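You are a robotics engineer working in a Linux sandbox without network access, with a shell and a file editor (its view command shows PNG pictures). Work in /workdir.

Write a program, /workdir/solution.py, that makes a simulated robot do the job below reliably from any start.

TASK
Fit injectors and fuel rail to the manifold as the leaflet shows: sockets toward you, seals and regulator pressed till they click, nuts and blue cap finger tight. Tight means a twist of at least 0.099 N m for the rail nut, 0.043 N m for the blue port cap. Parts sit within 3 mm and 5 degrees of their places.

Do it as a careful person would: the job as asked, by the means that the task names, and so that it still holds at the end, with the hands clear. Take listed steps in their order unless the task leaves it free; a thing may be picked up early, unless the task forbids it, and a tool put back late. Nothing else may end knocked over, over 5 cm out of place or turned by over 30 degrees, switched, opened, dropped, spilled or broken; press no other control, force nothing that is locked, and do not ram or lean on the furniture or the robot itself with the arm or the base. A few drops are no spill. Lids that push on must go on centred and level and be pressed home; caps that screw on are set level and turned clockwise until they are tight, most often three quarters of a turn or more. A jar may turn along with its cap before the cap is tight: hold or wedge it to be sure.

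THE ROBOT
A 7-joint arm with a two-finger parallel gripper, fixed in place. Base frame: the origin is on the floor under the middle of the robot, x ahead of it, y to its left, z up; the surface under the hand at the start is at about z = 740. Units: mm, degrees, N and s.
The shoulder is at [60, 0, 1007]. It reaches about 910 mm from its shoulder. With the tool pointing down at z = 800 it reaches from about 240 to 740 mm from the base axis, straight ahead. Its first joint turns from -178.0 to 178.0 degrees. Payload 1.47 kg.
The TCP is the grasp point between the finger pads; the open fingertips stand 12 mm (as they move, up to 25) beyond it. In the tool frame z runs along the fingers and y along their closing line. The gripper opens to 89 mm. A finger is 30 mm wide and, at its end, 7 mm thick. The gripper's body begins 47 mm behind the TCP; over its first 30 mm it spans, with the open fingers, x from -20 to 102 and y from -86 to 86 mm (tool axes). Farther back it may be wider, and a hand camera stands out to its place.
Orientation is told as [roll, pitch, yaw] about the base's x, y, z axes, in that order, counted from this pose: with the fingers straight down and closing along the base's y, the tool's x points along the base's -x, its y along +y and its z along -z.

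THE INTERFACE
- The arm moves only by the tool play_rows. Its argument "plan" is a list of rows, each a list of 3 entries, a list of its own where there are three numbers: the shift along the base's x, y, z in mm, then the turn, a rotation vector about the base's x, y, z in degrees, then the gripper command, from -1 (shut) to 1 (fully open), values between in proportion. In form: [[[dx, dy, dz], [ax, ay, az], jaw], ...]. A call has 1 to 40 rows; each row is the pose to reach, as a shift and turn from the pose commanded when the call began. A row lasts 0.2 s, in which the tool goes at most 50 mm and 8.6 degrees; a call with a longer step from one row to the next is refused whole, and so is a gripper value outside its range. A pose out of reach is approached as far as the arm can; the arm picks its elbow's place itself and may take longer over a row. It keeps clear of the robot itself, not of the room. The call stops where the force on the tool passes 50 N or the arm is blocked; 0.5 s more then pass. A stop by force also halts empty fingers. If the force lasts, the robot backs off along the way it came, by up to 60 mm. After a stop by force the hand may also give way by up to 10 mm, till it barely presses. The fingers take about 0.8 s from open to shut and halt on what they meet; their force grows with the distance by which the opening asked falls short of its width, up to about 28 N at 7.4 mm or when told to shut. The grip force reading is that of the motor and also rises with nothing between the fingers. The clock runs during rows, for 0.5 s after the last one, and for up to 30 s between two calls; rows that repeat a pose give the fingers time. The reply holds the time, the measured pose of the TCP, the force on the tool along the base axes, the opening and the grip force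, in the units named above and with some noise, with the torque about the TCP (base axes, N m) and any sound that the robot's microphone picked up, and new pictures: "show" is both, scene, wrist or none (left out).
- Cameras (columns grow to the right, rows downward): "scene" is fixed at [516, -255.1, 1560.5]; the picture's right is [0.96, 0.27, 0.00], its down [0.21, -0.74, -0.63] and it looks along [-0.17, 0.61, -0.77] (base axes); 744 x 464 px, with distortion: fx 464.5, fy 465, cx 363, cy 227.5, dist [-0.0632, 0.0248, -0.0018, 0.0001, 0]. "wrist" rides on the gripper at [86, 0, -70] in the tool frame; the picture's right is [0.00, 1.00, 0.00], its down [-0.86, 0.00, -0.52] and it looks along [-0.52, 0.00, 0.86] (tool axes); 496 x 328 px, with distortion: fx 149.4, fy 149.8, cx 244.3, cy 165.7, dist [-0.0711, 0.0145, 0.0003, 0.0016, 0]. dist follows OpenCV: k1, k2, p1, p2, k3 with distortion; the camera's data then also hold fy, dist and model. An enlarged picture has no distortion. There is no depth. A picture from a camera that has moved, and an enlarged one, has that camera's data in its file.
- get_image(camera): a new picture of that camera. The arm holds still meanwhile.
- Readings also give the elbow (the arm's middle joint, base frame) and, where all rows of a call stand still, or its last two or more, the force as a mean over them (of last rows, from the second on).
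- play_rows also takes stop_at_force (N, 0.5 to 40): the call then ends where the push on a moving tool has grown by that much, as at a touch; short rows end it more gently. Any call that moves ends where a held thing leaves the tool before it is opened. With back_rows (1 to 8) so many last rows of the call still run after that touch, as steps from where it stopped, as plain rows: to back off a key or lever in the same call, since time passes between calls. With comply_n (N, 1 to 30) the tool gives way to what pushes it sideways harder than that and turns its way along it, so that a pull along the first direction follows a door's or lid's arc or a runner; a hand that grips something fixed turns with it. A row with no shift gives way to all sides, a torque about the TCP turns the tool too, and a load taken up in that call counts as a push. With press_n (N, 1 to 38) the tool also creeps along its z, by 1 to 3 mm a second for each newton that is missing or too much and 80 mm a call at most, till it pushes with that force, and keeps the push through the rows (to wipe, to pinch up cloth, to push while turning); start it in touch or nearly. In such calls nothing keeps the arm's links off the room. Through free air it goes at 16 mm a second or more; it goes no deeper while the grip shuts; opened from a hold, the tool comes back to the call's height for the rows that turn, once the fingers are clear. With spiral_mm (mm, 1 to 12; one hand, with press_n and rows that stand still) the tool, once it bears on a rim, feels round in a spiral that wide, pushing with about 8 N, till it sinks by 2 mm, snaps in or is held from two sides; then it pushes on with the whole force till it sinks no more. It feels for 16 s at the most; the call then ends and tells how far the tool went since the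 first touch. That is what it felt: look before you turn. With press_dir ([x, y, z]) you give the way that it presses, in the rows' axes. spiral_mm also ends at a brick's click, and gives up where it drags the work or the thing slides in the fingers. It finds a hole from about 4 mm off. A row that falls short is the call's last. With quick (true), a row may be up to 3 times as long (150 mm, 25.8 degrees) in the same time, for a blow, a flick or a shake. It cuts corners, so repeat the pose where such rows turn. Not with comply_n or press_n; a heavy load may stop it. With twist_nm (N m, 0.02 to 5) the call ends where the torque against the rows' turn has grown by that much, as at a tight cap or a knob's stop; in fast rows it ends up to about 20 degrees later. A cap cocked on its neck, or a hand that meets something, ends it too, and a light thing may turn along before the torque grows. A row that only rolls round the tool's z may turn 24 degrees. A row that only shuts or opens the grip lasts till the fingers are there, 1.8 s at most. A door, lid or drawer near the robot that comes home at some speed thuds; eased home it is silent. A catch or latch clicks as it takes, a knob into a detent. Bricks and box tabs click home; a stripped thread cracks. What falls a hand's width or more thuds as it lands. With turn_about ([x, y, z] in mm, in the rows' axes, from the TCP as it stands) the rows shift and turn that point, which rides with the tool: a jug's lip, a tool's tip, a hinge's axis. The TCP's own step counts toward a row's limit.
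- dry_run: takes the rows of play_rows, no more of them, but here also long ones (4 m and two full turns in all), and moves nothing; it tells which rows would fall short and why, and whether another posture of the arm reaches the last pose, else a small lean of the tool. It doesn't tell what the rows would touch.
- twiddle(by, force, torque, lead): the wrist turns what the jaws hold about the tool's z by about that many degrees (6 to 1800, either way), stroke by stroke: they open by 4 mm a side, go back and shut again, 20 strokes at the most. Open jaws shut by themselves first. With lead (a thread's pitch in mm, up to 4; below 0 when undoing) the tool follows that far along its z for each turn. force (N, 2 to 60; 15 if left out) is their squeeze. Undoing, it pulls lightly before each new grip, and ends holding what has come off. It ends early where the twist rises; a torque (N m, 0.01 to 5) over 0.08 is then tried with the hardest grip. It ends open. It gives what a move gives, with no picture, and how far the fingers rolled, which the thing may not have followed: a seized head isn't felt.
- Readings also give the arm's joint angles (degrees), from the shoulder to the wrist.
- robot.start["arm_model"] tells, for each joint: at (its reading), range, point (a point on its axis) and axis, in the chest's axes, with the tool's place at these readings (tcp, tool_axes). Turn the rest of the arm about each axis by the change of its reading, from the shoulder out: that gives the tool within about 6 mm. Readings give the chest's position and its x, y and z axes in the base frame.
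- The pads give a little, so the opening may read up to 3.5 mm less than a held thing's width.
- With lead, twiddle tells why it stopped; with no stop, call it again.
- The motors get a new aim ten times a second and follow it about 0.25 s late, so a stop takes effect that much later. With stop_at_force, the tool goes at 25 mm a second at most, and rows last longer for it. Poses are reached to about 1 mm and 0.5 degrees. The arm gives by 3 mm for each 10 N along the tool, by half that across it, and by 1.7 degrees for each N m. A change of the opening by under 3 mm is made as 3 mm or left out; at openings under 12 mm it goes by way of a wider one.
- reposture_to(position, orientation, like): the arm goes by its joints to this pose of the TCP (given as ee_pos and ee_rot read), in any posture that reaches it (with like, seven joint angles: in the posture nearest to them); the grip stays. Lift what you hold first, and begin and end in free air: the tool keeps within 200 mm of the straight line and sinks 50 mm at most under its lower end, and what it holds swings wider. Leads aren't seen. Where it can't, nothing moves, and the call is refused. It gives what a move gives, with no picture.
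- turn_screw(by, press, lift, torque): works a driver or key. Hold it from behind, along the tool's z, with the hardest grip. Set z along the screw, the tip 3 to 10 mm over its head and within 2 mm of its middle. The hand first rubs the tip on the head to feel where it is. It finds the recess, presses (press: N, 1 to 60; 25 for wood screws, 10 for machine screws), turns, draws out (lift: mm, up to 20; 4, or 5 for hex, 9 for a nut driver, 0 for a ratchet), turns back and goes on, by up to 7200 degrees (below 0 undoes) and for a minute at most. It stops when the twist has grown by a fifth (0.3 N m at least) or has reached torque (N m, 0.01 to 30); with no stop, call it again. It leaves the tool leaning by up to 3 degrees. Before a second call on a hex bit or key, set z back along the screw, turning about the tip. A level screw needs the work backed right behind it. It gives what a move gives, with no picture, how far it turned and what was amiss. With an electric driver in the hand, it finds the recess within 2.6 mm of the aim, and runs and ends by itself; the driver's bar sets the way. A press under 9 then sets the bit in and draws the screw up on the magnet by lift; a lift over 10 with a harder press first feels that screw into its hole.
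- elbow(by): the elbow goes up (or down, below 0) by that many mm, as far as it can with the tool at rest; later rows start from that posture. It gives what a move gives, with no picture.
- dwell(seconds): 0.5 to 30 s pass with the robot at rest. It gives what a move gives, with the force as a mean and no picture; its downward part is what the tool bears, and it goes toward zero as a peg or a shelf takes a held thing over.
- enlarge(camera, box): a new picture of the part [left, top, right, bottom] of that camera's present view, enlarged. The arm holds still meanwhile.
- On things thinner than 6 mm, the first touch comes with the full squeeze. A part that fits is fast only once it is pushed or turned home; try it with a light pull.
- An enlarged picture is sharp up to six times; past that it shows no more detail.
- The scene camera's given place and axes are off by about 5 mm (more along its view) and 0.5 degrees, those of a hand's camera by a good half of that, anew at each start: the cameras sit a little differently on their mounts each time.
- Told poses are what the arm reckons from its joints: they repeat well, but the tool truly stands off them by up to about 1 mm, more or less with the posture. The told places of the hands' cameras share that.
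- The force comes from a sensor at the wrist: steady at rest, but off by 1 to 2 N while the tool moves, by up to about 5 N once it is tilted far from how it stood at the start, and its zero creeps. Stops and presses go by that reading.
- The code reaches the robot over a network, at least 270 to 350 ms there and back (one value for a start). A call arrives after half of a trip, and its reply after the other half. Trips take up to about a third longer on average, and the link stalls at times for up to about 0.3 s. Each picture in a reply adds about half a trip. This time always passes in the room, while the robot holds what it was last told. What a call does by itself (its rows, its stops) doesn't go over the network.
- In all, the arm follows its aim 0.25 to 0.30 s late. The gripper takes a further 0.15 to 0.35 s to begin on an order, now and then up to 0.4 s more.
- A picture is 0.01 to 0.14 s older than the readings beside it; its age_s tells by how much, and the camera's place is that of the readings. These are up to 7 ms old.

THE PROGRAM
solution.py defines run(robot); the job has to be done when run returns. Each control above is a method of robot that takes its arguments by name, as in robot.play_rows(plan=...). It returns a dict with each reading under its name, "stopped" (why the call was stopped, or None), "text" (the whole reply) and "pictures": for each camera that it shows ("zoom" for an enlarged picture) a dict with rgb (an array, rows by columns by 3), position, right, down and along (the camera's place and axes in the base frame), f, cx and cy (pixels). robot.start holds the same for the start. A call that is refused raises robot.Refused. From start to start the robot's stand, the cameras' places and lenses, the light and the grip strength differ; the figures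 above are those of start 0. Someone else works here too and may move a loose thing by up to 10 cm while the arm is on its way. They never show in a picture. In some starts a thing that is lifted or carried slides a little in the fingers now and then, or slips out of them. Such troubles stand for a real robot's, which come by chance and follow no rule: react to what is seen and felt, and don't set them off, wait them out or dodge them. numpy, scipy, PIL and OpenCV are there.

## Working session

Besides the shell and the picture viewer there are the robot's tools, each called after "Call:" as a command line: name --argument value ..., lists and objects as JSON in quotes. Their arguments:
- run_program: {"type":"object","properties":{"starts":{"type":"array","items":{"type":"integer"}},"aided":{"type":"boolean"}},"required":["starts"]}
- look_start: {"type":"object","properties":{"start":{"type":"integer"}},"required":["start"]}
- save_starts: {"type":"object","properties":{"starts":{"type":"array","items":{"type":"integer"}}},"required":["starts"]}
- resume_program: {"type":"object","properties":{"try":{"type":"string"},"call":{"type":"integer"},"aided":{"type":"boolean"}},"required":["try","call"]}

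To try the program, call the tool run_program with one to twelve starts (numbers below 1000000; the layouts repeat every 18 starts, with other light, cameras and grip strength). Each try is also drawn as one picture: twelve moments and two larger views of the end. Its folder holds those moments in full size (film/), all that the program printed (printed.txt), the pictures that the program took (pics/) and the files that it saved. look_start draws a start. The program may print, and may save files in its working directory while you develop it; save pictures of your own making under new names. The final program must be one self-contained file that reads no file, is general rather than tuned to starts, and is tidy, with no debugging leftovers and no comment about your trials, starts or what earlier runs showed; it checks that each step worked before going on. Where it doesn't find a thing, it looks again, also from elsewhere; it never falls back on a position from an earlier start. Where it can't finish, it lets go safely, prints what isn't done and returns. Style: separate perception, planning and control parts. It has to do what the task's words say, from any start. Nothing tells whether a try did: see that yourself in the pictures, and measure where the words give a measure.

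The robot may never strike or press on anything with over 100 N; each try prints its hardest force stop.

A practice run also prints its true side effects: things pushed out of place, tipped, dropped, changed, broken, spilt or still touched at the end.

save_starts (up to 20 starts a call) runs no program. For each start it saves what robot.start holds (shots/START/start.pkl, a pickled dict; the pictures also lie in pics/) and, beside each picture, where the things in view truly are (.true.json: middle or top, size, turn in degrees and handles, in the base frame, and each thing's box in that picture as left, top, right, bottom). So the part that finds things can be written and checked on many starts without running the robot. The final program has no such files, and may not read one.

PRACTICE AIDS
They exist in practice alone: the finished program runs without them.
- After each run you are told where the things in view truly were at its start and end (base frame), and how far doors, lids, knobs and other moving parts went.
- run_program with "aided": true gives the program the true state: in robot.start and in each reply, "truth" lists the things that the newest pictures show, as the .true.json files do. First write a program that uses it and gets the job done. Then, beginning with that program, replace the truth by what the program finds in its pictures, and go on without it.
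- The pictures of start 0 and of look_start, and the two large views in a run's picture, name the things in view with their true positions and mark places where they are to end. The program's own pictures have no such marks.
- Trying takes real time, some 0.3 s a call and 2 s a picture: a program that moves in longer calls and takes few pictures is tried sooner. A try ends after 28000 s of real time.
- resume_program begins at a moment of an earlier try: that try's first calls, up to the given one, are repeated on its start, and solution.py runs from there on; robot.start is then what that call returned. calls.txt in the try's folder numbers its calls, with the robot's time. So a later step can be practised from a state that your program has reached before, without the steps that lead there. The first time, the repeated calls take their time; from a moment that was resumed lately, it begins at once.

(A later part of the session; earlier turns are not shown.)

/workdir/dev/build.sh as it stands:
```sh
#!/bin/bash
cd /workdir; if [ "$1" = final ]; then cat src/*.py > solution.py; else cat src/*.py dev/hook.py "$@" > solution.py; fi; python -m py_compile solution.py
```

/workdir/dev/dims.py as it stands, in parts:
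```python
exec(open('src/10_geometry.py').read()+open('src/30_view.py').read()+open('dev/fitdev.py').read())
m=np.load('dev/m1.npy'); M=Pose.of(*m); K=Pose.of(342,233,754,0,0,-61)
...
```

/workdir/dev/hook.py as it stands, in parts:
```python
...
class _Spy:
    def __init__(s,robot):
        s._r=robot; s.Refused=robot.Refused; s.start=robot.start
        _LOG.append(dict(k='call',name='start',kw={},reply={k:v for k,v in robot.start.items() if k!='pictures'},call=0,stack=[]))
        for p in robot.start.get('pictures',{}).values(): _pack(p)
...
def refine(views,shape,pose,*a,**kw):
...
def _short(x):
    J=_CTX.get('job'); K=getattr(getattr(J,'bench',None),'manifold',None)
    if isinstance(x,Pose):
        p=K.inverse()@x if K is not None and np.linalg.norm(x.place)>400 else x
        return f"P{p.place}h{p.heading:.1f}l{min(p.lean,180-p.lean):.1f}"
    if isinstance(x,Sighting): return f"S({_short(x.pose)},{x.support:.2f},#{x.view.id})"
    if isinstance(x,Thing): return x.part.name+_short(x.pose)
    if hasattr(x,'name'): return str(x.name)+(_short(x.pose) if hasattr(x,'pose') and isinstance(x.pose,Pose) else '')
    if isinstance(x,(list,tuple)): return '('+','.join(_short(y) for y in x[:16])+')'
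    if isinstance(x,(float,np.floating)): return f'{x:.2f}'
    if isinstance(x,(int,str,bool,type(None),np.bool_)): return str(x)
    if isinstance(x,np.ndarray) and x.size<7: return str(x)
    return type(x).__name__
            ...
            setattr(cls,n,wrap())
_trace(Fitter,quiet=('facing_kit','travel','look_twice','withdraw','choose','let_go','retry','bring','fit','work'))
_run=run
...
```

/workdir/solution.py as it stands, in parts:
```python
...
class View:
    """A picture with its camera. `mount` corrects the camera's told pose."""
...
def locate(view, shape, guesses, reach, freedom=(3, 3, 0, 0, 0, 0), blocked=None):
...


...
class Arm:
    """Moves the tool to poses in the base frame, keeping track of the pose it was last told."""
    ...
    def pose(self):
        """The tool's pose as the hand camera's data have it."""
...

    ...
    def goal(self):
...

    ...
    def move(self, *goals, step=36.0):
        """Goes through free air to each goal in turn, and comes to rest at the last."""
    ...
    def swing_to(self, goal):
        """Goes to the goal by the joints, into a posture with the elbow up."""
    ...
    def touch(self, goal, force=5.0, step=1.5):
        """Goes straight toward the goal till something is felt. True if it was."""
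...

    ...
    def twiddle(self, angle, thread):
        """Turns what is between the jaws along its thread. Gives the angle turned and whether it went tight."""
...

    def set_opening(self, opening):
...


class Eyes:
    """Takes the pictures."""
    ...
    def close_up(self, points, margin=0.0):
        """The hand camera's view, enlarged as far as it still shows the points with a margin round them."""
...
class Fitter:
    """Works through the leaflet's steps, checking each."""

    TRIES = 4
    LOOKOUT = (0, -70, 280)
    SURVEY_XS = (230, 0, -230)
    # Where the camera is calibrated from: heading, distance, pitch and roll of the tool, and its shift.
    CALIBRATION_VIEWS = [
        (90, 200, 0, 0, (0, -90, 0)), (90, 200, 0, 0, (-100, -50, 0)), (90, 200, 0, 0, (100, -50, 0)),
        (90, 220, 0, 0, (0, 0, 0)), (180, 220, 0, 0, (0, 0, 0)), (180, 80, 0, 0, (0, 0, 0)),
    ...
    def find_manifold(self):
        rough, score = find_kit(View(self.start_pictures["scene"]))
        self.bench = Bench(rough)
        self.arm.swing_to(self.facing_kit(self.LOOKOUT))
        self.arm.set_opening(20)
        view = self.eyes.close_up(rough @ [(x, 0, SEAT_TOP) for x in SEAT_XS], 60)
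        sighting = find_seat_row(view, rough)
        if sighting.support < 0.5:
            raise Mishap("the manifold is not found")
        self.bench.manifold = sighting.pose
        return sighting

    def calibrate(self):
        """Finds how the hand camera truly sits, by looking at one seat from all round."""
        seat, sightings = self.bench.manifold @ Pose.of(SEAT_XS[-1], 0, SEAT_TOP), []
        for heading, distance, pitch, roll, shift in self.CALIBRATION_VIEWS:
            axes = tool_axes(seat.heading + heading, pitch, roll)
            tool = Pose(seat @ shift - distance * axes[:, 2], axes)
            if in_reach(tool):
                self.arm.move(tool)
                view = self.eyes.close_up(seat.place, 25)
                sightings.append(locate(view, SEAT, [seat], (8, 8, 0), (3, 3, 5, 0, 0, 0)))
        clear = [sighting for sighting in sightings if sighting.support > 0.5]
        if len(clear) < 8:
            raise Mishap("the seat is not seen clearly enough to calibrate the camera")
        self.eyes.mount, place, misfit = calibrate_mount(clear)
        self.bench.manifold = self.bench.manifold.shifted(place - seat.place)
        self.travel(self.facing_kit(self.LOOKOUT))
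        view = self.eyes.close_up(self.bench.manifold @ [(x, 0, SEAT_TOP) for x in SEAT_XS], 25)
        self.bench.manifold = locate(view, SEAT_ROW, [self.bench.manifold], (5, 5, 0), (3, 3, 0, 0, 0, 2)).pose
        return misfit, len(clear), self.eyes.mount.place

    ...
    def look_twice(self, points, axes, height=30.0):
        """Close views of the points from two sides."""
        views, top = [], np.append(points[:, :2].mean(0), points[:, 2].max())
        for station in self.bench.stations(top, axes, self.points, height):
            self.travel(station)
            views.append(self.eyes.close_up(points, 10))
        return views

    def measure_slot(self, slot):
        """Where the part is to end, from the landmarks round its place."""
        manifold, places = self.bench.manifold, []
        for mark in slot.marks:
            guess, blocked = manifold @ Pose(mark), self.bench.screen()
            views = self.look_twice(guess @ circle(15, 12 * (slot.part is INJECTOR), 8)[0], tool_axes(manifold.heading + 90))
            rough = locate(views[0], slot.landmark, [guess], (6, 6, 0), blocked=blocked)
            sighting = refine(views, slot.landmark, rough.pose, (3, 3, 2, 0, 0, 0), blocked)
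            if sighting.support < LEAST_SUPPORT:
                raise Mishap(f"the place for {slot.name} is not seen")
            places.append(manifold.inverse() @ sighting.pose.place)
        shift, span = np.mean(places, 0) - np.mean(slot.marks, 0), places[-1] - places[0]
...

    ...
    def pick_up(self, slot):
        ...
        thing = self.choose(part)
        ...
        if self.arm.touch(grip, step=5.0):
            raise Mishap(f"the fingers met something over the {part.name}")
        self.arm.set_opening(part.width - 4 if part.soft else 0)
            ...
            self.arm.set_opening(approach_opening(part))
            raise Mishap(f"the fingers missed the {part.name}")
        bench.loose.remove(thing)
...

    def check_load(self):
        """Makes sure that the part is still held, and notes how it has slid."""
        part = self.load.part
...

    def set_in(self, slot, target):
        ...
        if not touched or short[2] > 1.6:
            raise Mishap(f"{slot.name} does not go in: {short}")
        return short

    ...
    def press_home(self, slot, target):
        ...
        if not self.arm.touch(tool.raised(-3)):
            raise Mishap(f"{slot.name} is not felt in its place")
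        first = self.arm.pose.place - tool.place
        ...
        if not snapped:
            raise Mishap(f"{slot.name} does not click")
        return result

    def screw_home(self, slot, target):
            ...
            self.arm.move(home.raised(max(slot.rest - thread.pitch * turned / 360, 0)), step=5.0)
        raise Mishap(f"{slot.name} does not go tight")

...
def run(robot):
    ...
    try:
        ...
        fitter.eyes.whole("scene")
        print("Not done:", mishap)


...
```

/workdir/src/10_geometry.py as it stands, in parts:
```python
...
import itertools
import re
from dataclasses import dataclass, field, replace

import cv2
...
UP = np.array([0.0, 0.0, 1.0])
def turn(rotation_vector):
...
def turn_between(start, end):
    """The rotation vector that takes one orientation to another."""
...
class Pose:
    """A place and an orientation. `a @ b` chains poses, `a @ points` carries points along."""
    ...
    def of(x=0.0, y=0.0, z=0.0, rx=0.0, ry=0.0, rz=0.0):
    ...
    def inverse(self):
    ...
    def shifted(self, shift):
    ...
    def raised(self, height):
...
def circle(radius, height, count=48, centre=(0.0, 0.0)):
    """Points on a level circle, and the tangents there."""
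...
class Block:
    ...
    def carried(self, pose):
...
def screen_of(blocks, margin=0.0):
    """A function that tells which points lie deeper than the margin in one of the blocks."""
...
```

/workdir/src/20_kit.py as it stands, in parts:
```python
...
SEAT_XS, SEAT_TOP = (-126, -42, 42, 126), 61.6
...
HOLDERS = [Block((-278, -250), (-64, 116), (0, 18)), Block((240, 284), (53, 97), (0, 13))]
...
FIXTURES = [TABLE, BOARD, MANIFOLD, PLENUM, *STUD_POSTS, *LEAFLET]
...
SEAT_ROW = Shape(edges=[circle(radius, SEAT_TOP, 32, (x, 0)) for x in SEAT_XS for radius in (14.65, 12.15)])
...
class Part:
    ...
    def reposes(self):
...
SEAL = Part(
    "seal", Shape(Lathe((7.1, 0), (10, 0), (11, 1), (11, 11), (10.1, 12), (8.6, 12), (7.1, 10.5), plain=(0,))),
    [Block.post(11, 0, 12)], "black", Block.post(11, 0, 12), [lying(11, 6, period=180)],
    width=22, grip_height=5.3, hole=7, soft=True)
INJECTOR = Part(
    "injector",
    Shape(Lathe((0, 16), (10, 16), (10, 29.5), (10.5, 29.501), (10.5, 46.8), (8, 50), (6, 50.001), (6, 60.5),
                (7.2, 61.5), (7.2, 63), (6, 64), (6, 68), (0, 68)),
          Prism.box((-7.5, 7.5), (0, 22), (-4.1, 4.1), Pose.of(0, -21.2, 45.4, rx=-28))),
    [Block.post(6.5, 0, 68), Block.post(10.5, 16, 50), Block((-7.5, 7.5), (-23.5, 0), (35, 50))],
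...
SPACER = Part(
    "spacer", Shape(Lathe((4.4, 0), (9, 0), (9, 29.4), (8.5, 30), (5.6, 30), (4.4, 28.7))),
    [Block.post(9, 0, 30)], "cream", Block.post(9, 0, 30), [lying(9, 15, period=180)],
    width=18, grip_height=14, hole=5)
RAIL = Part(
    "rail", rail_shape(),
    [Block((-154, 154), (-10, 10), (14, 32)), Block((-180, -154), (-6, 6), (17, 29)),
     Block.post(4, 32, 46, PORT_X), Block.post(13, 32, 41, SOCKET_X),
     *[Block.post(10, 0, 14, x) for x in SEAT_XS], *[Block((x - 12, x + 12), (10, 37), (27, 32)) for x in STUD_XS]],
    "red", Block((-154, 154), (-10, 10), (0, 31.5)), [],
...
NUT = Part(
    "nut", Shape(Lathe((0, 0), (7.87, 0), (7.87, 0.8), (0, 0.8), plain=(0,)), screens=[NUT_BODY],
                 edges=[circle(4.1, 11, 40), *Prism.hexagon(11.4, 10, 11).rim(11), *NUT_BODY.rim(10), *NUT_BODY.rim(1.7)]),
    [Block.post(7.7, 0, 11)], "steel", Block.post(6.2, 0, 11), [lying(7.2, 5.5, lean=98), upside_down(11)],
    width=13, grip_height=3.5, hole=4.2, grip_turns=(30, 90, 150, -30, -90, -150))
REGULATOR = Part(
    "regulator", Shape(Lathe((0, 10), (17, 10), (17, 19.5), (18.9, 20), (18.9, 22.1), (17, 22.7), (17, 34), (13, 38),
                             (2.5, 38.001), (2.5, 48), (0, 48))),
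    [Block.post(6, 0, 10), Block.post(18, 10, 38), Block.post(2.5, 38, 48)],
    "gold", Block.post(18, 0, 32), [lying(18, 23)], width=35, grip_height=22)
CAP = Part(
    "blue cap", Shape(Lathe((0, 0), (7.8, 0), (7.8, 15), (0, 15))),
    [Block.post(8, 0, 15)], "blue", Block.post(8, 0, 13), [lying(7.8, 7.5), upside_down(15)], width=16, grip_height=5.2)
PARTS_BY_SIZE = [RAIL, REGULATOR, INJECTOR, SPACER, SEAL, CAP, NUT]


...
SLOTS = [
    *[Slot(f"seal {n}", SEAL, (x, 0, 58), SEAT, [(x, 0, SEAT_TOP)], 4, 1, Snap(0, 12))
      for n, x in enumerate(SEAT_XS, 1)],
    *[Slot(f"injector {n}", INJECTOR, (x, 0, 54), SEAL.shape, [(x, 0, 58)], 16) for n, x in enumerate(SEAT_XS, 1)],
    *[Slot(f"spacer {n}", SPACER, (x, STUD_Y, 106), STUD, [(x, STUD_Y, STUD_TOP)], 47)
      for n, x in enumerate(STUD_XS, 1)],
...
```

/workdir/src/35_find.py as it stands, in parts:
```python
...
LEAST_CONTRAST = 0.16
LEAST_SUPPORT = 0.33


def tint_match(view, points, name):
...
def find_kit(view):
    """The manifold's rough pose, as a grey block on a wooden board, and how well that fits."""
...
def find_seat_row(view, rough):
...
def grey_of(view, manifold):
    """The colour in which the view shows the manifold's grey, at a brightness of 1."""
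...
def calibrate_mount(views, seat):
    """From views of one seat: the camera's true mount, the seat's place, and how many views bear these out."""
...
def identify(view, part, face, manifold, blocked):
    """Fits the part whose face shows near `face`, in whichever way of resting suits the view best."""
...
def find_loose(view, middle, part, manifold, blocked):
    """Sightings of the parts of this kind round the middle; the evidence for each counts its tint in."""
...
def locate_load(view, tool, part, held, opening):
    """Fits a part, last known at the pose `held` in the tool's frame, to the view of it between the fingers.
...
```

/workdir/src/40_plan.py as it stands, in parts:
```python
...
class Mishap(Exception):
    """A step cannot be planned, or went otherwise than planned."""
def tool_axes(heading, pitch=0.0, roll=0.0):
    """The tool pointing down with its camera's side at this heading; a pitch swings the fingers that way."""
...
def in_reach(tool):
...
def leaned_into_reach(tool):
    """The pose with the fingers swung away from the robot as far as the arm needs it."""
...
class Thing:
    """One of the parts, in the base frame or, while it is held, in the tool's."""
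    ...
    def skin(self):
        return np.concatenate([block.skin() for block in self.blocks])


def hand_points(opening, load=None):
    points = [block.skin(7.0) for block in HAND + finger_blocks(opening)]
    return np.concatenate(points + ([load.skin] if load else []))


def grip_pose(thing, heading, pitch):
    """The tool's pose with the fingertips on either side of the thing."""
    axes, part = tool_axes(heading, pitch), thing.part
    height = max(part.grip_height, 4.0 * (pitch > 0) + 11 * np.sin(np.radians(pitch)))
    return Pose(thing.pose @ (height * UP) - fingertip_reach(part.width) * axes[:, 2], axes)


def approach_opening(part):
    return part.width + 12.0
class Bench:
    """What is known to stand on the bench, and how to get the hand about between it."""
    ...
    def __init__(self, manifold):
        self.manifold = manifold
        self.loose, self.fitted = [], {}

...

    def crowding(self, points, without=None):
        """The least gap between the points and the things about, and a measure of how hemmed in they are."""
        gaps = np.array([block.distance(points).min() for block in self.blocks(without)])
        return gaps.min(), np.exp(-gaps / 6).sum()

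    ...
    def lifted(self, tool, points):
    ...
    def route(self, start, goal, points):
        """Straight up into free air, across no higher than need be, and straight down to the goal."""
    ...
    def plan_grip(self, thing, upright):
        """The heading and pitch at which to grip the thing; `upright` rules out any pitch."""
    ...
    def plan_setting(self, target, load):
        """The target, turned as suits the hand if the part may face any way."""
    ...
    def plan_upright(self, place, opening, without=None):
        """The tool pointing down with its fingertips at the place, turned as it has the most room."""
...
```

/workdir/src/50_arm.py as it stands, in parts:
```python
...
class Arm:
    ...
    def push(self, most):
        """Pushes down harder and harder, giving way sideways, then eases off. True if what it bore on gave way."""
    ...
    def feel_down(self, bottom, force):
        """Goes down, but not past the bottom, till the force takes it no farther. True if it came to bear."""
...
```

View /workdir/v/m.png

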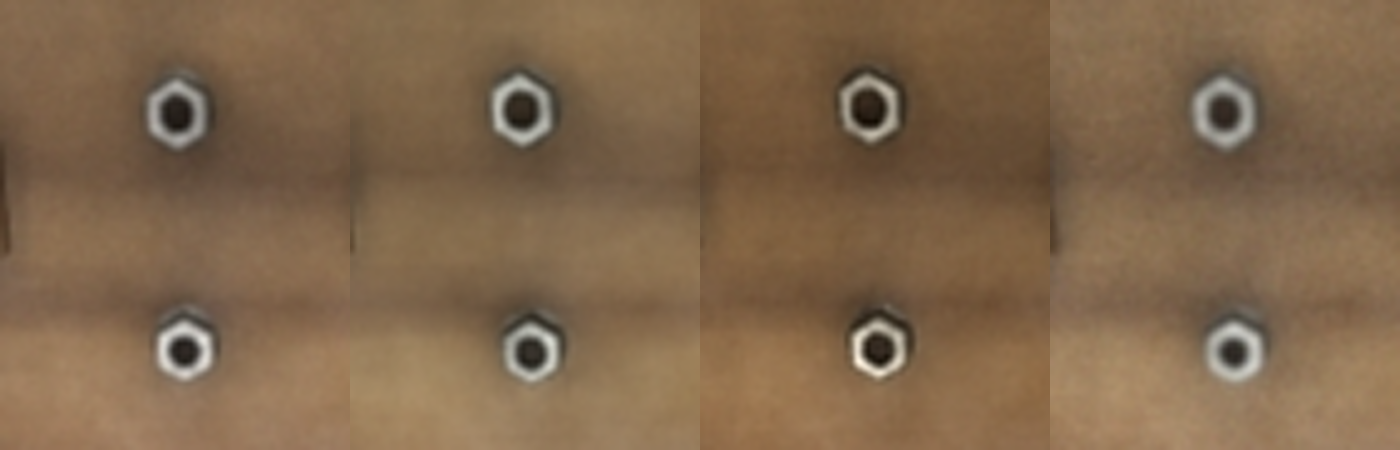

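```bash
cd /workdir; cat > src/60_fitter.py <<'E'


class Fitter:
    """Works through the leaflet's steps, checking each."""

    TRIES = 8
    SEATING_FORCE, PRESSING_FORCE = 9.0, 45.0
    LOOKOUT = (0, -70, 280)
    # Where the camera is calibrated from: heading, distance, pitch and roll of the tool, and its shift.
    CALIBRATION_VIEWS = [
        (90, 200, 0, 0, (0, -90, 0)), (90, 200, 0, 0, (-100, -50, 0)), (90, 200, 0, 0, (100, -50, 0)),
        (90, 220, 0, 0, (0, 0, 0)), (180, 220, 0, 0, (0, 0, 0)), (180, 80, 0, 0, (0, 0, 0)),
        (90, 80, 0, 0, (0, 0, 0)), (0, 80, 0, 0, (0, 0, 0)), (0, 145, 0, 20, (0, 0, 0)),
        (0, 145, 0, -20, (0, 0, 0)), (0, 145, 22, 0, (0, 0, 0)), (0, 220, 0, 0, (0, 0, 0)),
    ]
    # Rounds of the search for loose parts: the tool's place and heading, and the middles of the patches looked at.
    SEARCH_ROUNDS = [
        [((230, -60, 260), 90, [(230, 0)]), ((0, -60, 260), 90, [(0, 0)]), ((-230, -60, 260), 90, [(-230, 0)])],
        [((-330, -90, 260), 90, [(-500, -30), (-340, -270)]), ((0, -90, 260), 90, [(0, -270)]),
         ((330, -90, 260), 90, [(500, -30), (340, -270)])],
        [((200, 0, 260), 0, [(260, 140), (200, -80)]), ((-200, -20, 260), 180, [(-260, 140), (-200, -80)])],
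    ]

    def __init__(self, robot):
        self.arm = Arm(robot)
        self.eyes = Eyes(self.arm)
        self.bench = None
        self.targets = {}
        self.load = self.load_origin = None

    # ---------------------------------------------------------------- getting about

    @property
    def points(self):
        return hand_points(self.arm.opening, self.load)

    def facing_kit(self, place, heading=90.0):
        return Pose(self.bench.manifold @ place, tool_axes(self.bench.manifold.heading + heading))

    def travel(self, goal):
        self.arm.move(*self.bench.route(self.arm.goal, goal, self.points))

    def withdraw(self):
        self.arm.move(self.bench.lifted(self.arm.goal, self.points), step=15.0)

    # ---------------------------------------------------------------- finding things

    def find_manifold(self):
        rough, score = find_kit(View(self.arm.robot.start["pictures"]["scene"]))
        self.bench = Bench(rough)
        self.arm.swing_to(self.facing_kit(self.LOOKOUT))
        self.arm.set_opening(20)
        view = self.eyes.close_up(rough @ [(x, 0, SEAT_TOP) for x in SEAT_XS], 60)
        sighting = find_seat_row(view, rough)
        if sighting.support < 0.5:
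            raise Mishap("the manifold is not found")
        self.bench.manifold = sighting.pose
        self.eyes.grey = grey_of(view, sighting.pose)
        return sighting

    def calibrate(self):
        """Finds how the hand camera truly sits, by looking at one seat from all round."""
        seat, views = self.bench.manifold @ Pose.of(SEAT_XS[-1], 0, SEAT_TOP), []
        for heading, distance, pitch, roll, shift in self.CALIBRATION_VIEWS:
            axes = tool_axes(seat.heading + heading, pitch, roll)
            tool = Pose(seat @ shift - distance * axes[:, 2], axes)
            if in_reach(tool):
                self.arm.move(tool)
                views.append(self.eyes.close_up(seat.place, 32))
        self.eyes.mount, place, count = calibrate_mount(views, seat)
        if count < 8:
            raise Mishap("the seat is not seen clearly enough to calibrate the camera")
        self.bench.manifold = self.bench.manifold.shifted(place - seat.place)
        self.travel(self.facing_kit(self.LOOKOUT))
        view = self.eyes.close_up(self.bench.manifold @ [(x, 0, SEAT_TOP) for x in SEAT_XS], 25)
        self.bench.manifold = locate(view, SEAT_ROW, [self.bench.manifold], (5, 5, 0), (3, 3, 0, 0, 0, 2)).pose
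        return count, self.eyes.mount.place

    def survey(self):
        """Looks the board over for the loose parts, and farther afield while any is missing."""
        bench, candidates = self.bench, []
        for stations in self.SEARCH_ROUNDS:
            for place, heading, patches in stations:
                self.travel(leaned_into_reach(self.facing_kit(place, heading)))
                for patch in patches:
                    middle = bench.manifold @ Pose.of(*patch)
                    view = self.eyes.close_up(middle @ [(x, y, 0) for x in (-180, 180) for y in (-155, 155)])
                    blocked = screen_of(bench.blocks(FIXTURES, bench.fitted.values()), 1.5)
                    candidates += [(Thing(part, sighting.pose), sighting.evidence) for part in bench.wanted
                                   for sighting in find_loose(view, middle, part, bench.manifold, blocked)]
            if bench.take_stock(candidates):
                break
        return bench.loose

    def look_twice(self, points, axes, height=30.0, margin=10.0):
        """Close views of the points from two sides."""
        views, top = [], np.append(points[:, :2].mean(0), points[:, 2].max())
        for station in self.bench.stations(top, axes, self.points, height):
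            self.travel(station)
            views.append(self.eyes.close_up(points, margin))
        return views

    def measure_slot(self, slot):
        """Where the part is to end, from the landmarks round its place."""
        manifold, places = self.bench.manifold, []
        for mark in slot.marks:
            guess, blocked = manifold @ Pose(mark), self.bench.screen()
            views = self.look_twice(guess @ circle(15, 12 * (slot.part is INJECTOR), 8)[0], tool_axes(manifold.heading + 90))
            rough = locate(views[0], slot.landmark, [guess], (6, 6, 0), blocked=blocked)
            sighting = refine(views, slot.landmark, rough.pose, (3, 3, 2, 0, 0, 0), blocked)
            if sighting.support < LEAST_SUPPORT:
                raise Mishap(f"the place for {slot.name} is not seen")
            places.append(manifold.inverse() @ sighting.pose.place)
        shift, span = np.mean(places, 0) - np.mean(slot.marks, 0), places[-1] - places[0]
        return manifold @ Pose.of(*(slot.home + shift), rz=np.degrees(np.arctan2(span[1], span[0])))

    def examine(self, thing, axes, afresh=False, tilts=False):
        """A close measure of a thing near its known pose; `afresh`, it may rest there in any way."""
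        part, manifold, blocked = thing.part, self.bench.manifold, self.bench.screen(thing)
        if part is RAIL:
            views = self.look_twice(thing.skin, tool_axes(manifold.heading + 90), 90.0)
        else:
            views = self.look_twice(thing.skin, axes)
        if afresh:
            rough = identify(views[0], part, thing.face, manifold, blocked)
        else:
            guesses = [thing.pose @ Pose.of(rz=angle) for angle in (part.reposes[0].turns if part is NUT else [0])]
            rough = locate(views[0], part.shape, guesses, (6, 6, 0), (3, 3, 0, 0, 0, 10 * bool(part.grip_turns)), blocked)
        tilt = 3 * (tilts or rough.pose.lean > 1)
        return refine(views, part.shape, rough.pose, (3, 3, 2, tilt, tilt, 5 * bool(part.grip_turns)), blocked)

    def check_load(self):
        """Makes sure that the part is still held, and notes how it has slid."""
        load, skin = self.load, self.load.skin
        if self.arm.opening > load.part.width / 2:
            view = self.eyes.close_up(self.arm.pose @ skin[(skin[:, 0] > -25) & (skin[:, 0] < 105)], 6)
            sighting = locate_load(view, self.arm.pose, load.part, load.pose, self.arm.opening)
            if sighting.support > LEAST_SUPPORT:
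                before, load.pose = load.pose, sighting.pose
                return load.pose.place - before.place, turn_between(before.axes, load.pose.axes), self.arm.opening, sighting
            if not load.part.soft:
                return sighting
        self.load = None
        raise Mishap(f"the {load.part.name} has slipped out of the fingers")

    def inspect(self, slot, height):
        """Makes sure by a close look that the part sits at this height over its target, else counts it loose."""
        thing, place = self.bench.fitted[slot], self.targets[slot].raised(height)
        thing.pose = place
        sighting = self.examine(thing, tool_axes(self.bench.manifold.heading + 90), tilts=True)
        off = place.inverse() @ sighting.pose
        turned = abs(off.heading) * thing.part.keyed
        if sighting.support < LEAST_SUPPORT or np.hypot(*off.place[:2]) > 1.5 or abs(off.place[2]) > 1.8 or max(off.lean, turned) > 6:
            print("OFF", slot.name, off.place, off.lean, off.heading, sighting.support)
        return off.place, off.lean, off.heading, sighting.support

    # ---------------------------------------------------------------- handling parts

    def pick_up(self, slot):
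        part, bench, upright = slot.part, self.bench, isinstance(slot.fastening, Thread)
        thing = bench.choose(part)
        self.arm.set_opening(approach_opening(part))
        axes = tool_axes(*bench.plan_grip(thing, upright)) if thing.upright else self.facing_kit((0, 0, 0)).axes
        sighting = self.examine(thing, axes, afresh=True)
        if sighting.support < LEAST_SUPPORT:
            bench.refute(thing)
            raise Mishap(f"the {part.name} is not where it was seen")
        thing.pose = sighting.pose
        if not thing.upright:
            bench.refute(thing)
            raise Mishap(f"the {part.name} has tumbled")
        heading, pitch = bench.plan_grip(thing, upright)
        grip = grip_pose(thing, heading, pitch)
        self.travel(bench.lifted(grip, self.points))
        if self.arm.touch(grip, step=5.0):
            raise Mishap(f"the fingers met something over the {part.name}")
        self.arm.set_opening(part.width - 4 if part.soft else 0)
        if not -4.5 < self.arm.opening - part.width < 2.5:
            self.arm.set_opening(approach_opening(part))
            raise Mishap(f"the fingers missed the {part.name}")
        bench.loose.remove(thing)
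        if not part.keyed:
            thing.pose = Pose(thing.pose.place, turn((heading - 90) * UP))
        held = self.arm.pose.inverse() @ thing.pose
        self.load, self.load_origin = Thing(part, held.shifted((0, -held.place[1], 0))), thing.pose
        self.arm.move(self.arm.goal.raised(20), step=6.0)
        return self.load.pose

    def lower(self, rest, entry):
        """Brings the held part to rest at this pose; it starts to go on `entry` above it. Gives how high it stays."""
        self.travel((rest @ self.load.pose.inverse()).raised(entry + 16))
        self.check_load()
        tool = rest @ self.load.pose.inverse()
        self.arm.move(tool.raised(entry + 4), step=6.0)
        if not self.arm.feel_down(tool.raised(-8), self.SEATING_FORCE):
            raise Mishap(f"the {self.load.part.name} finds nothing to rest on")
        return (self.arm.pose @ self.load.pose).place - rest.place

    def set_in(self, slot):
        rest = self.bench.plan_setting(self.targets[slot].raised(slot.rest), self.load)
        for _ in range(2):
            if self.lower(rest, slot.entry - slot.rest)[2] < 2.4:
                return
        raise Mishap(f"{slot.name} does not go in")

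    def let_go(self):
        """Opens the fingers, and gives the thing as it was left."""
        thing = Thing(self.load.part, self.arm.pose @ self.load.pose)
        self.arm.set_opening(approach_opening(thing.part))
        self.load = None
        return thing

    def put_back(self):
        self.lower(self.load_origin, 20.0)
        self.bench.loose.append(self.let_go())
        self.withdraw()

    def press_home(self, slot):
        snap, thing = slot.fastening, self.bench.fitted[slot]
        self.arm.set_opening(snap.opening)
        tool = self.bench.plan_upright(thing.pose @ (snap.height * UP), snap.opening, thing)
        self.travel(tool.raised(6))
        if not self.arm.touch(tool.raised(-8)):
            raise Mishap(f"{slot.name} is not felt in its place")
        first = self.arm.pose.place - tool.place
        if "snap" not in self.arm.sounds:
            self.arm.push(self.PRESSING_FORCE)
        result = first, self.arm.pose.place - tool.place
        self.arm.move(tool.raised(8), step=5.0)
        if "snap" not in self.arm.sounds:
            raise Mishap(f"{slot.name} does not click")
        return result

    def screw_home(self, slot):
        thread, turned = slot.fastening, 0.0
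        start = self.arm.goal
        for _ in range(8):
            angle, tight = self.arm.twiddle(720, thread)
            turned += angle
            if tight:
                return turned, self.arm.pose.place - start.place
            self.arm.move(start.raised(-min(thread.pitch * turned / 360, slot.rest)), step=5.0)
        raise Mishap(f"{slot.name} does not go tight")

    # ---------------------------------------------------------------- the job

    def recover(self):
        self.withdraw()
        if self.load:
            try:
                return self.put_back()
            except Mishap:
                self.withdraw()
        self.survey()

    def place(self, slot):
        self.targets[slot] = self.measure_slot(slot)
        self.pick_up(slot)
        self.arm.sounds = ""
        self.set_in(slot)
        if isinstance(slot.fastening, Thread):
            self.screw_home(slot)
        self.bench.fitted[slot] = self.let_go()
        self.withdraw()

    def fit(self, slot):
        if slot not in self.bench.fitted:
            self.place(slot)
        if isinstance(slot.fastening, Snap) and "snap" not in self.arm.sounds:
            self.inspect(slot, slot.rest)
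            self.press_home(slot)
        self.inspect(slot, 0)

    def retry(self, step, *arguments):
        for tries_left in reversed(range(self.TRIES)):
            try:
                return step(*arguments)
            except Mishap:
                if not tries_left:
                    raise
                self.recover()

    def work(self):
        self.find_manifold()
        self.calibrate()
        self.survey()
        for slot in SLOTS:
            self.retry(self.fit, slot)


def run(robot):
    fitter = Fitter(robot)
    try:
        fitter.work()
    except Mishap as mishap:
        print("Not done:", mishap)
E
python - <<'E'
def sub(f,a,b,n=1):
    s=open(f).read(); assert s.count(a)>=1,(f,a); open(f,'w').write(s.replace(a,b,n))
def cut(f,a,b,new):
    s=open(f).read(); i=s.index(a); j=s.index(b,i) if b else len(s); open(f,'w').write(s[:i]+new+s[j:])
p='src/40_plan.py'
sub(p,'''        return np.concatenate([block.skin() for block in self.blocks])
''','''        return np.concatenate([block.skin() for block in self.blocks])

    @property
    def middle(self):
        return self.pose @ (self.part.top / 2 * UP)

    @property
    def upright(self):
        return self.pose.lean < 20

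    @property
    def face(self):
        """A level pose at the middle of what it shows from above."""
        repose = min(self.part.reposes, key=lambda repose: abs(repose.pose.lean - self.pose.lean))
        return Pose.of(*(self.pose @ repose.pose.inverse().place + repose.height * UP), rz=self.pose.heading)
''')
cut(p,'        self.loose, self.fitted = [], {}','    def crowding(','''        self.loose, self.fitted, self.refuted = [], {}, []

    @property
    def wanted(self):
        """How many of each part are still to be fitted."""
        return Counter(slot.part for slot in SLOTS if slot not in self.fitted)

    def take_stock(self, candidates):
        """Takes the best of the candidates (thing, evidence) for the loose parts. True if none is in doubt."""
        def credit(candidate):
            thing, evidence = candidate
            doubts = sum(other.part is thing.part and np.linalg.norm(other.middle - thing.middle) < 12
                         for other in self.refuted)
            return evidence * 0.2 ** doubts

        self.loose, wanted, sure = [], self.wanted, 0
        for candidate in sorted(candidates, key=credit, reverse=True):
            thing = candidate[0]
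            if wanted[thing.part] and not screen_of(self.blocks(fixtures=()), -3.0)(thing.middle[None]).any():
                self.loose.append(thing)
                wanted[thing.part] -= 1
                sure += credit(candidate) > SURE_EVIDENCE
        return sure == sum(self.wanted.values())

    def refute(self, thing):
        self.loose.remove(thing)
        self.refuted.append(thing)

    def choose(self, part):
        """The loose part to take next: an upright one if there is any, and the nearest."""
        things = [thing for thing in self.loose if thing.part is part]
        if not things:
            raise Mishap(f"no {part.name} is found")
        return min(things, key=lambda thing: (not thing.upright, np.linalg.norm(thing.pose.place[:2])))

    def blocks(self, fixtures=(*FIXTURES, *HOLDERS), things=None, without=None):
        things = [*self.loose, *self.fitted.values()] if things is None else things
        return ([block.carried(self.manifold) for block in fixtures]
                + [block for thing in things if thing is not without for block in thing.blocks])

    def screen(self, without=None):
        return screen_of(self.blocks(FIXTURES, without=without), margin=1.5)

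''')
sub(p,"self.blocks(without)]","self.blocks(without=without)]")
sub('src/35_find.py',"LEAST_SUPPORT = 0.33\n","LEAST_SUPPORT = 0.33\nSURE_EVIDENCE = 32.0\n")
sub('src/10_geometry.py',"import re\n","import re\nfrom collections import Counter\n")
sub('src/20_kit.py',"PARTS_BY_SIZE = [RAIL, REGULATOR, INJECTOR, SPACER, SEAL, CAP, NUT]\n","")
sub('dev/hook.py',"quiet=('facing_kit','travel','look_twice','withdraw','choose','let_go','retry','bring','fit','work')","quiet=('facing_kit','travel','look_twice','withdraw','let_go','retry','place','fit','work')")
sub('dev/hook.py',"if isinstance(x,Thing): return x.part.name+_short(x.pose)","if isinstance(x,Thing): return x.part.name[:3]+_short(x.pose)")
sub('dev/hook.py',"l{min(p.lean,180-p.lean):.1f}","l{p.lean:.1f}")
E
cat > dev/x4.py <<'E'

def _work(self):
    self.TRIES=3
    self.find_manifold(); self.calibrate(); self.survey()
    for slot in SLOTS:
        try: self.retry(self.fit,slot)
        except Mishap as m:
            print('SKIP',slot.name,m)
            try: self.recover()
            except Mishap: pass
Fitter.work=_work
E
dev/build.sh dev/x4.py; python -m pyflakes solution.py 2>&1 | head
```

```text
python3.13: No module named pyflakes
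```

```bash
cd /workdir && ls && ls src dev runs && wc -l src/*.py && cat dev/build.sh && cat dev/x4.py && cat dev/hook.py
```

```text
__pycache__
an.py
dev
pics
runs
shots
solution.py
src
start0
v
dev:
L.py
build.sh
calls.py
dims.py
e1.py
e2.py
e3.py
e4.py
e5.py
e6.py
e7.py
e8.py
e9.py
fitdev.py
hook.py
inhand.py
lib0.py
m0.npy
m1.npy
m_10.npy
m_2.npy
m_5.npy
m_7.npy
mont.py
plan_test.py
pr.sh
show.py
snaps.py
src_v1
t1.py
t2.py
t3.py
t4.py
t5.py
t6.py
t7.py
tools.py
x1.py
x2.py
x3.py
x4.py

runs:
002_start0
003_start2
004_start0
005_start0
006_start0
007_start0
008_start0
009_start0
010_start0
011_start0
012_start0
013_start0
013_start1
013_start10
013_start13
013_start15
013_start16
013_start2
013_start3
013_start5
013_start6
013_start7
013_start8
014_start6
015_start1
015_start6
016_start0
016_start1
016_start2
016_start3
016_start4
016_start5
016_start6
016_start7
016_start8
016_start9
017_start5
018_start1
018_start3
018_start5
018_start7
018_start8
018_start9
019_start7

src:
10_geometry.py
20_kit.py
30_view.py
35_find.py
40_plan.py
50_arm.py
60_fitter.py
  245 src/10_geometry.py
  209 src/20_kit.py
  188 src/30_view.py
  194 src/35_find.py
  225 src/40_plan.py
  160 src/50_arm.py
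  296 src/60_fitter.py
 1517 total
#!/bin/bash
cd /workdir; if [ "$1" = final ]; then cat src/*.py > solution.py; else cat src/*.py dev/hook.py "$@" > solution.py; fi; python -m py_compile solution.py

def _work(self):
    self.TRIES=3
    self.find_manifold(); self.calibrate(); self.survey()
    for slot in SLOTS:
        try: self.retry(self.fit,slot)
        except Mishap as m:
            print('SKIP',slot.name,m)
            try: self.recover()
            except Mishap: pass
Fitter.work=_work


# ---------------------------------------------------------------- DEV HOOK
import pickle as _pk, time as _time, traceback as _tb, functools as _ft
np.set_printoptions(suppress=True,precision=2,linewidth=200)
_LOG=[]; _CTX=dict(call=0,t=0,stack=[])
def _pack(pic):
    pic['id']=sum(1 for l in _LOG if l['k']=='pic')
    d={k:v for k,v in pic.items() if k!='rgb'}; d['png']=cv2.imencode('.png',pic['rgb'])[1].tobytes()
    _LOG.append(dict(k='pic',pic=d,call=_CTX['call'],stack=list(_CTX['stack']),reading=_CTX.get('reading')))
_TR=open('trace.txt','w')
def _say(*a): print(f"[{_CTX['call']} {_CTX['t']:.0f}s]"+' '*len(_CTX['stack']),*a,file=_TR,flush=True)
class _Spy:
    def __init__(s,robot):
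        s._r=robot; s.Refused=robot.Refused; s.start=robot.start
        _LOG.append(dict(k='call',name='start',kw={},reply={k:v for k,v in robot.start.items() if k!='pictures'},call=0,stack=[]))
        for p in robot.start.get('pictures',{}).values(): _pack(p)
    def __getattr__(s,name):
        def call(**kw):
            r=getattr(s._r,name)(**kw); _CTX['call']+=1; _CTX['t']=r.get('time',_CTX['t'])
            rep={k:v for k,v in r.items() if k!='pictures'}; B=getattr(_CTX.get('job'),'bench',None)
            if B: rep['K']=(B.manifold.place,B.manifold.axes)
            if 'ee_pos' in r: _CTX['reading']={k:v for k,v in rep.items() if k not in('text','truth')}
            _LOG.append(dict(k='call',name=name,kw=kw,reply=rep,call=_CTX['call'],stack=list(_CTX['stack'])))
            for p in (r.get('pictures') or {}).values(): _pack(p)
            heard=[l for l in r['text'].split('\n') if l.startswith('heard')]
            if heard or (r.get('stopped') and 'as much as was asked' not in r['stopped']): _say('!!',name,heard,(r.get('stopped') or '')[:150])
            return r
        return call
_vinit=View.__init__
def _v(self,picture,*a):
    _vinit(self,picture,*a); self.id=picture.get('id')
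View.__init__=_v
def _name(shape):
    for k,v in globals().items():
        if v is shape: return k
        if getattr(v,'shape',None) is shape: return k+'.shape'
    return '?'
_refine=refine
def refine(views,shape,pose,*a,**kw):
    s=_refine(views,shape,pose,*a,**kw)
    _LOG.append(dict(k='fit',id=[v.id for v in views],cam=[(v.camera.place,v.camera.axes) for v in views],shape=_name(shape),pose=(s.pose.place,s.pose.axes),support=s.support,call=_CTX['call'],stack=list(_CTX['stack'])))
    return s
def _short(x):
    J=_CTX.get('job'); K=getattr(getattr(J,'bench',None),'manifold',None)
    if isinstance(x,Pose):
        p=K.inverse()@x if K is not None and np.linalg.norm(x.place)>400 else x
        return f"P{p.place}h{p.heading:.1f}l{p.lean:.1f}"
    if isinstance(x,Sighting): return f"S({_short(x.pose)},{x.support:.2f},#{x.view.id})"
    if isinstance(x,Thing): return x.part.name[:3]+_short(x.pose)
    if hasattr(x,'name'): return str(x.name)+(_short(x.pose) if hasattr(x,'pose') and isinstance(x.pose,Pose) else '')
    if isinstance(x,(list,tuple)): return '('+','.join(_short(y) for y in x[:16])+')'
    if isinstance(x,(float,np.floating)): return f'{x:.2f}'
    if isinstance(x,(int,str,bool,type(None),np.bool_)): return str(x)
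    if isinstance(x,np.ndarray) and x.size<7: return str(x)
    return type(x).__name__
def _trace(cls,quiet=()):
    for n,f in list(vars(cls).items()):
        if callable(f) and not isinstance(f,staticmethod) and not n.startswith('__') and n not in quiet:
            def wrap(n=n,f=f):
                def g(self,*a,**kw):
                    if cls.__name__=='Fitter': _CTX['job']=self
                    _CTX['stack'].append(n)
                    try: r=f(self,*a,**kw)
                    except Exception as e:
                        _CTX['stack'].pop(); _say(n,_short(a),'RAISED',type(e).__name__,str(e)[:100]); raise
                    _CTX['stack'].pop(); _say(n,_short(a),'->',_short(r)); return r
                return g
            setattr(cls,n,wrap())
_trace(Fitter,quiet=('facing_kit','travel','look_twice','withdraw','let_go','retry','place','fit','work'))
_run=run
def run(robot):
    t0=_time.time()
    try: _run(_Spy(robot))
    finally:
        _say('real',round(_time.time()-t0),'s'); _pk.dump(_LOG,open('log.pkl','wb'))
```

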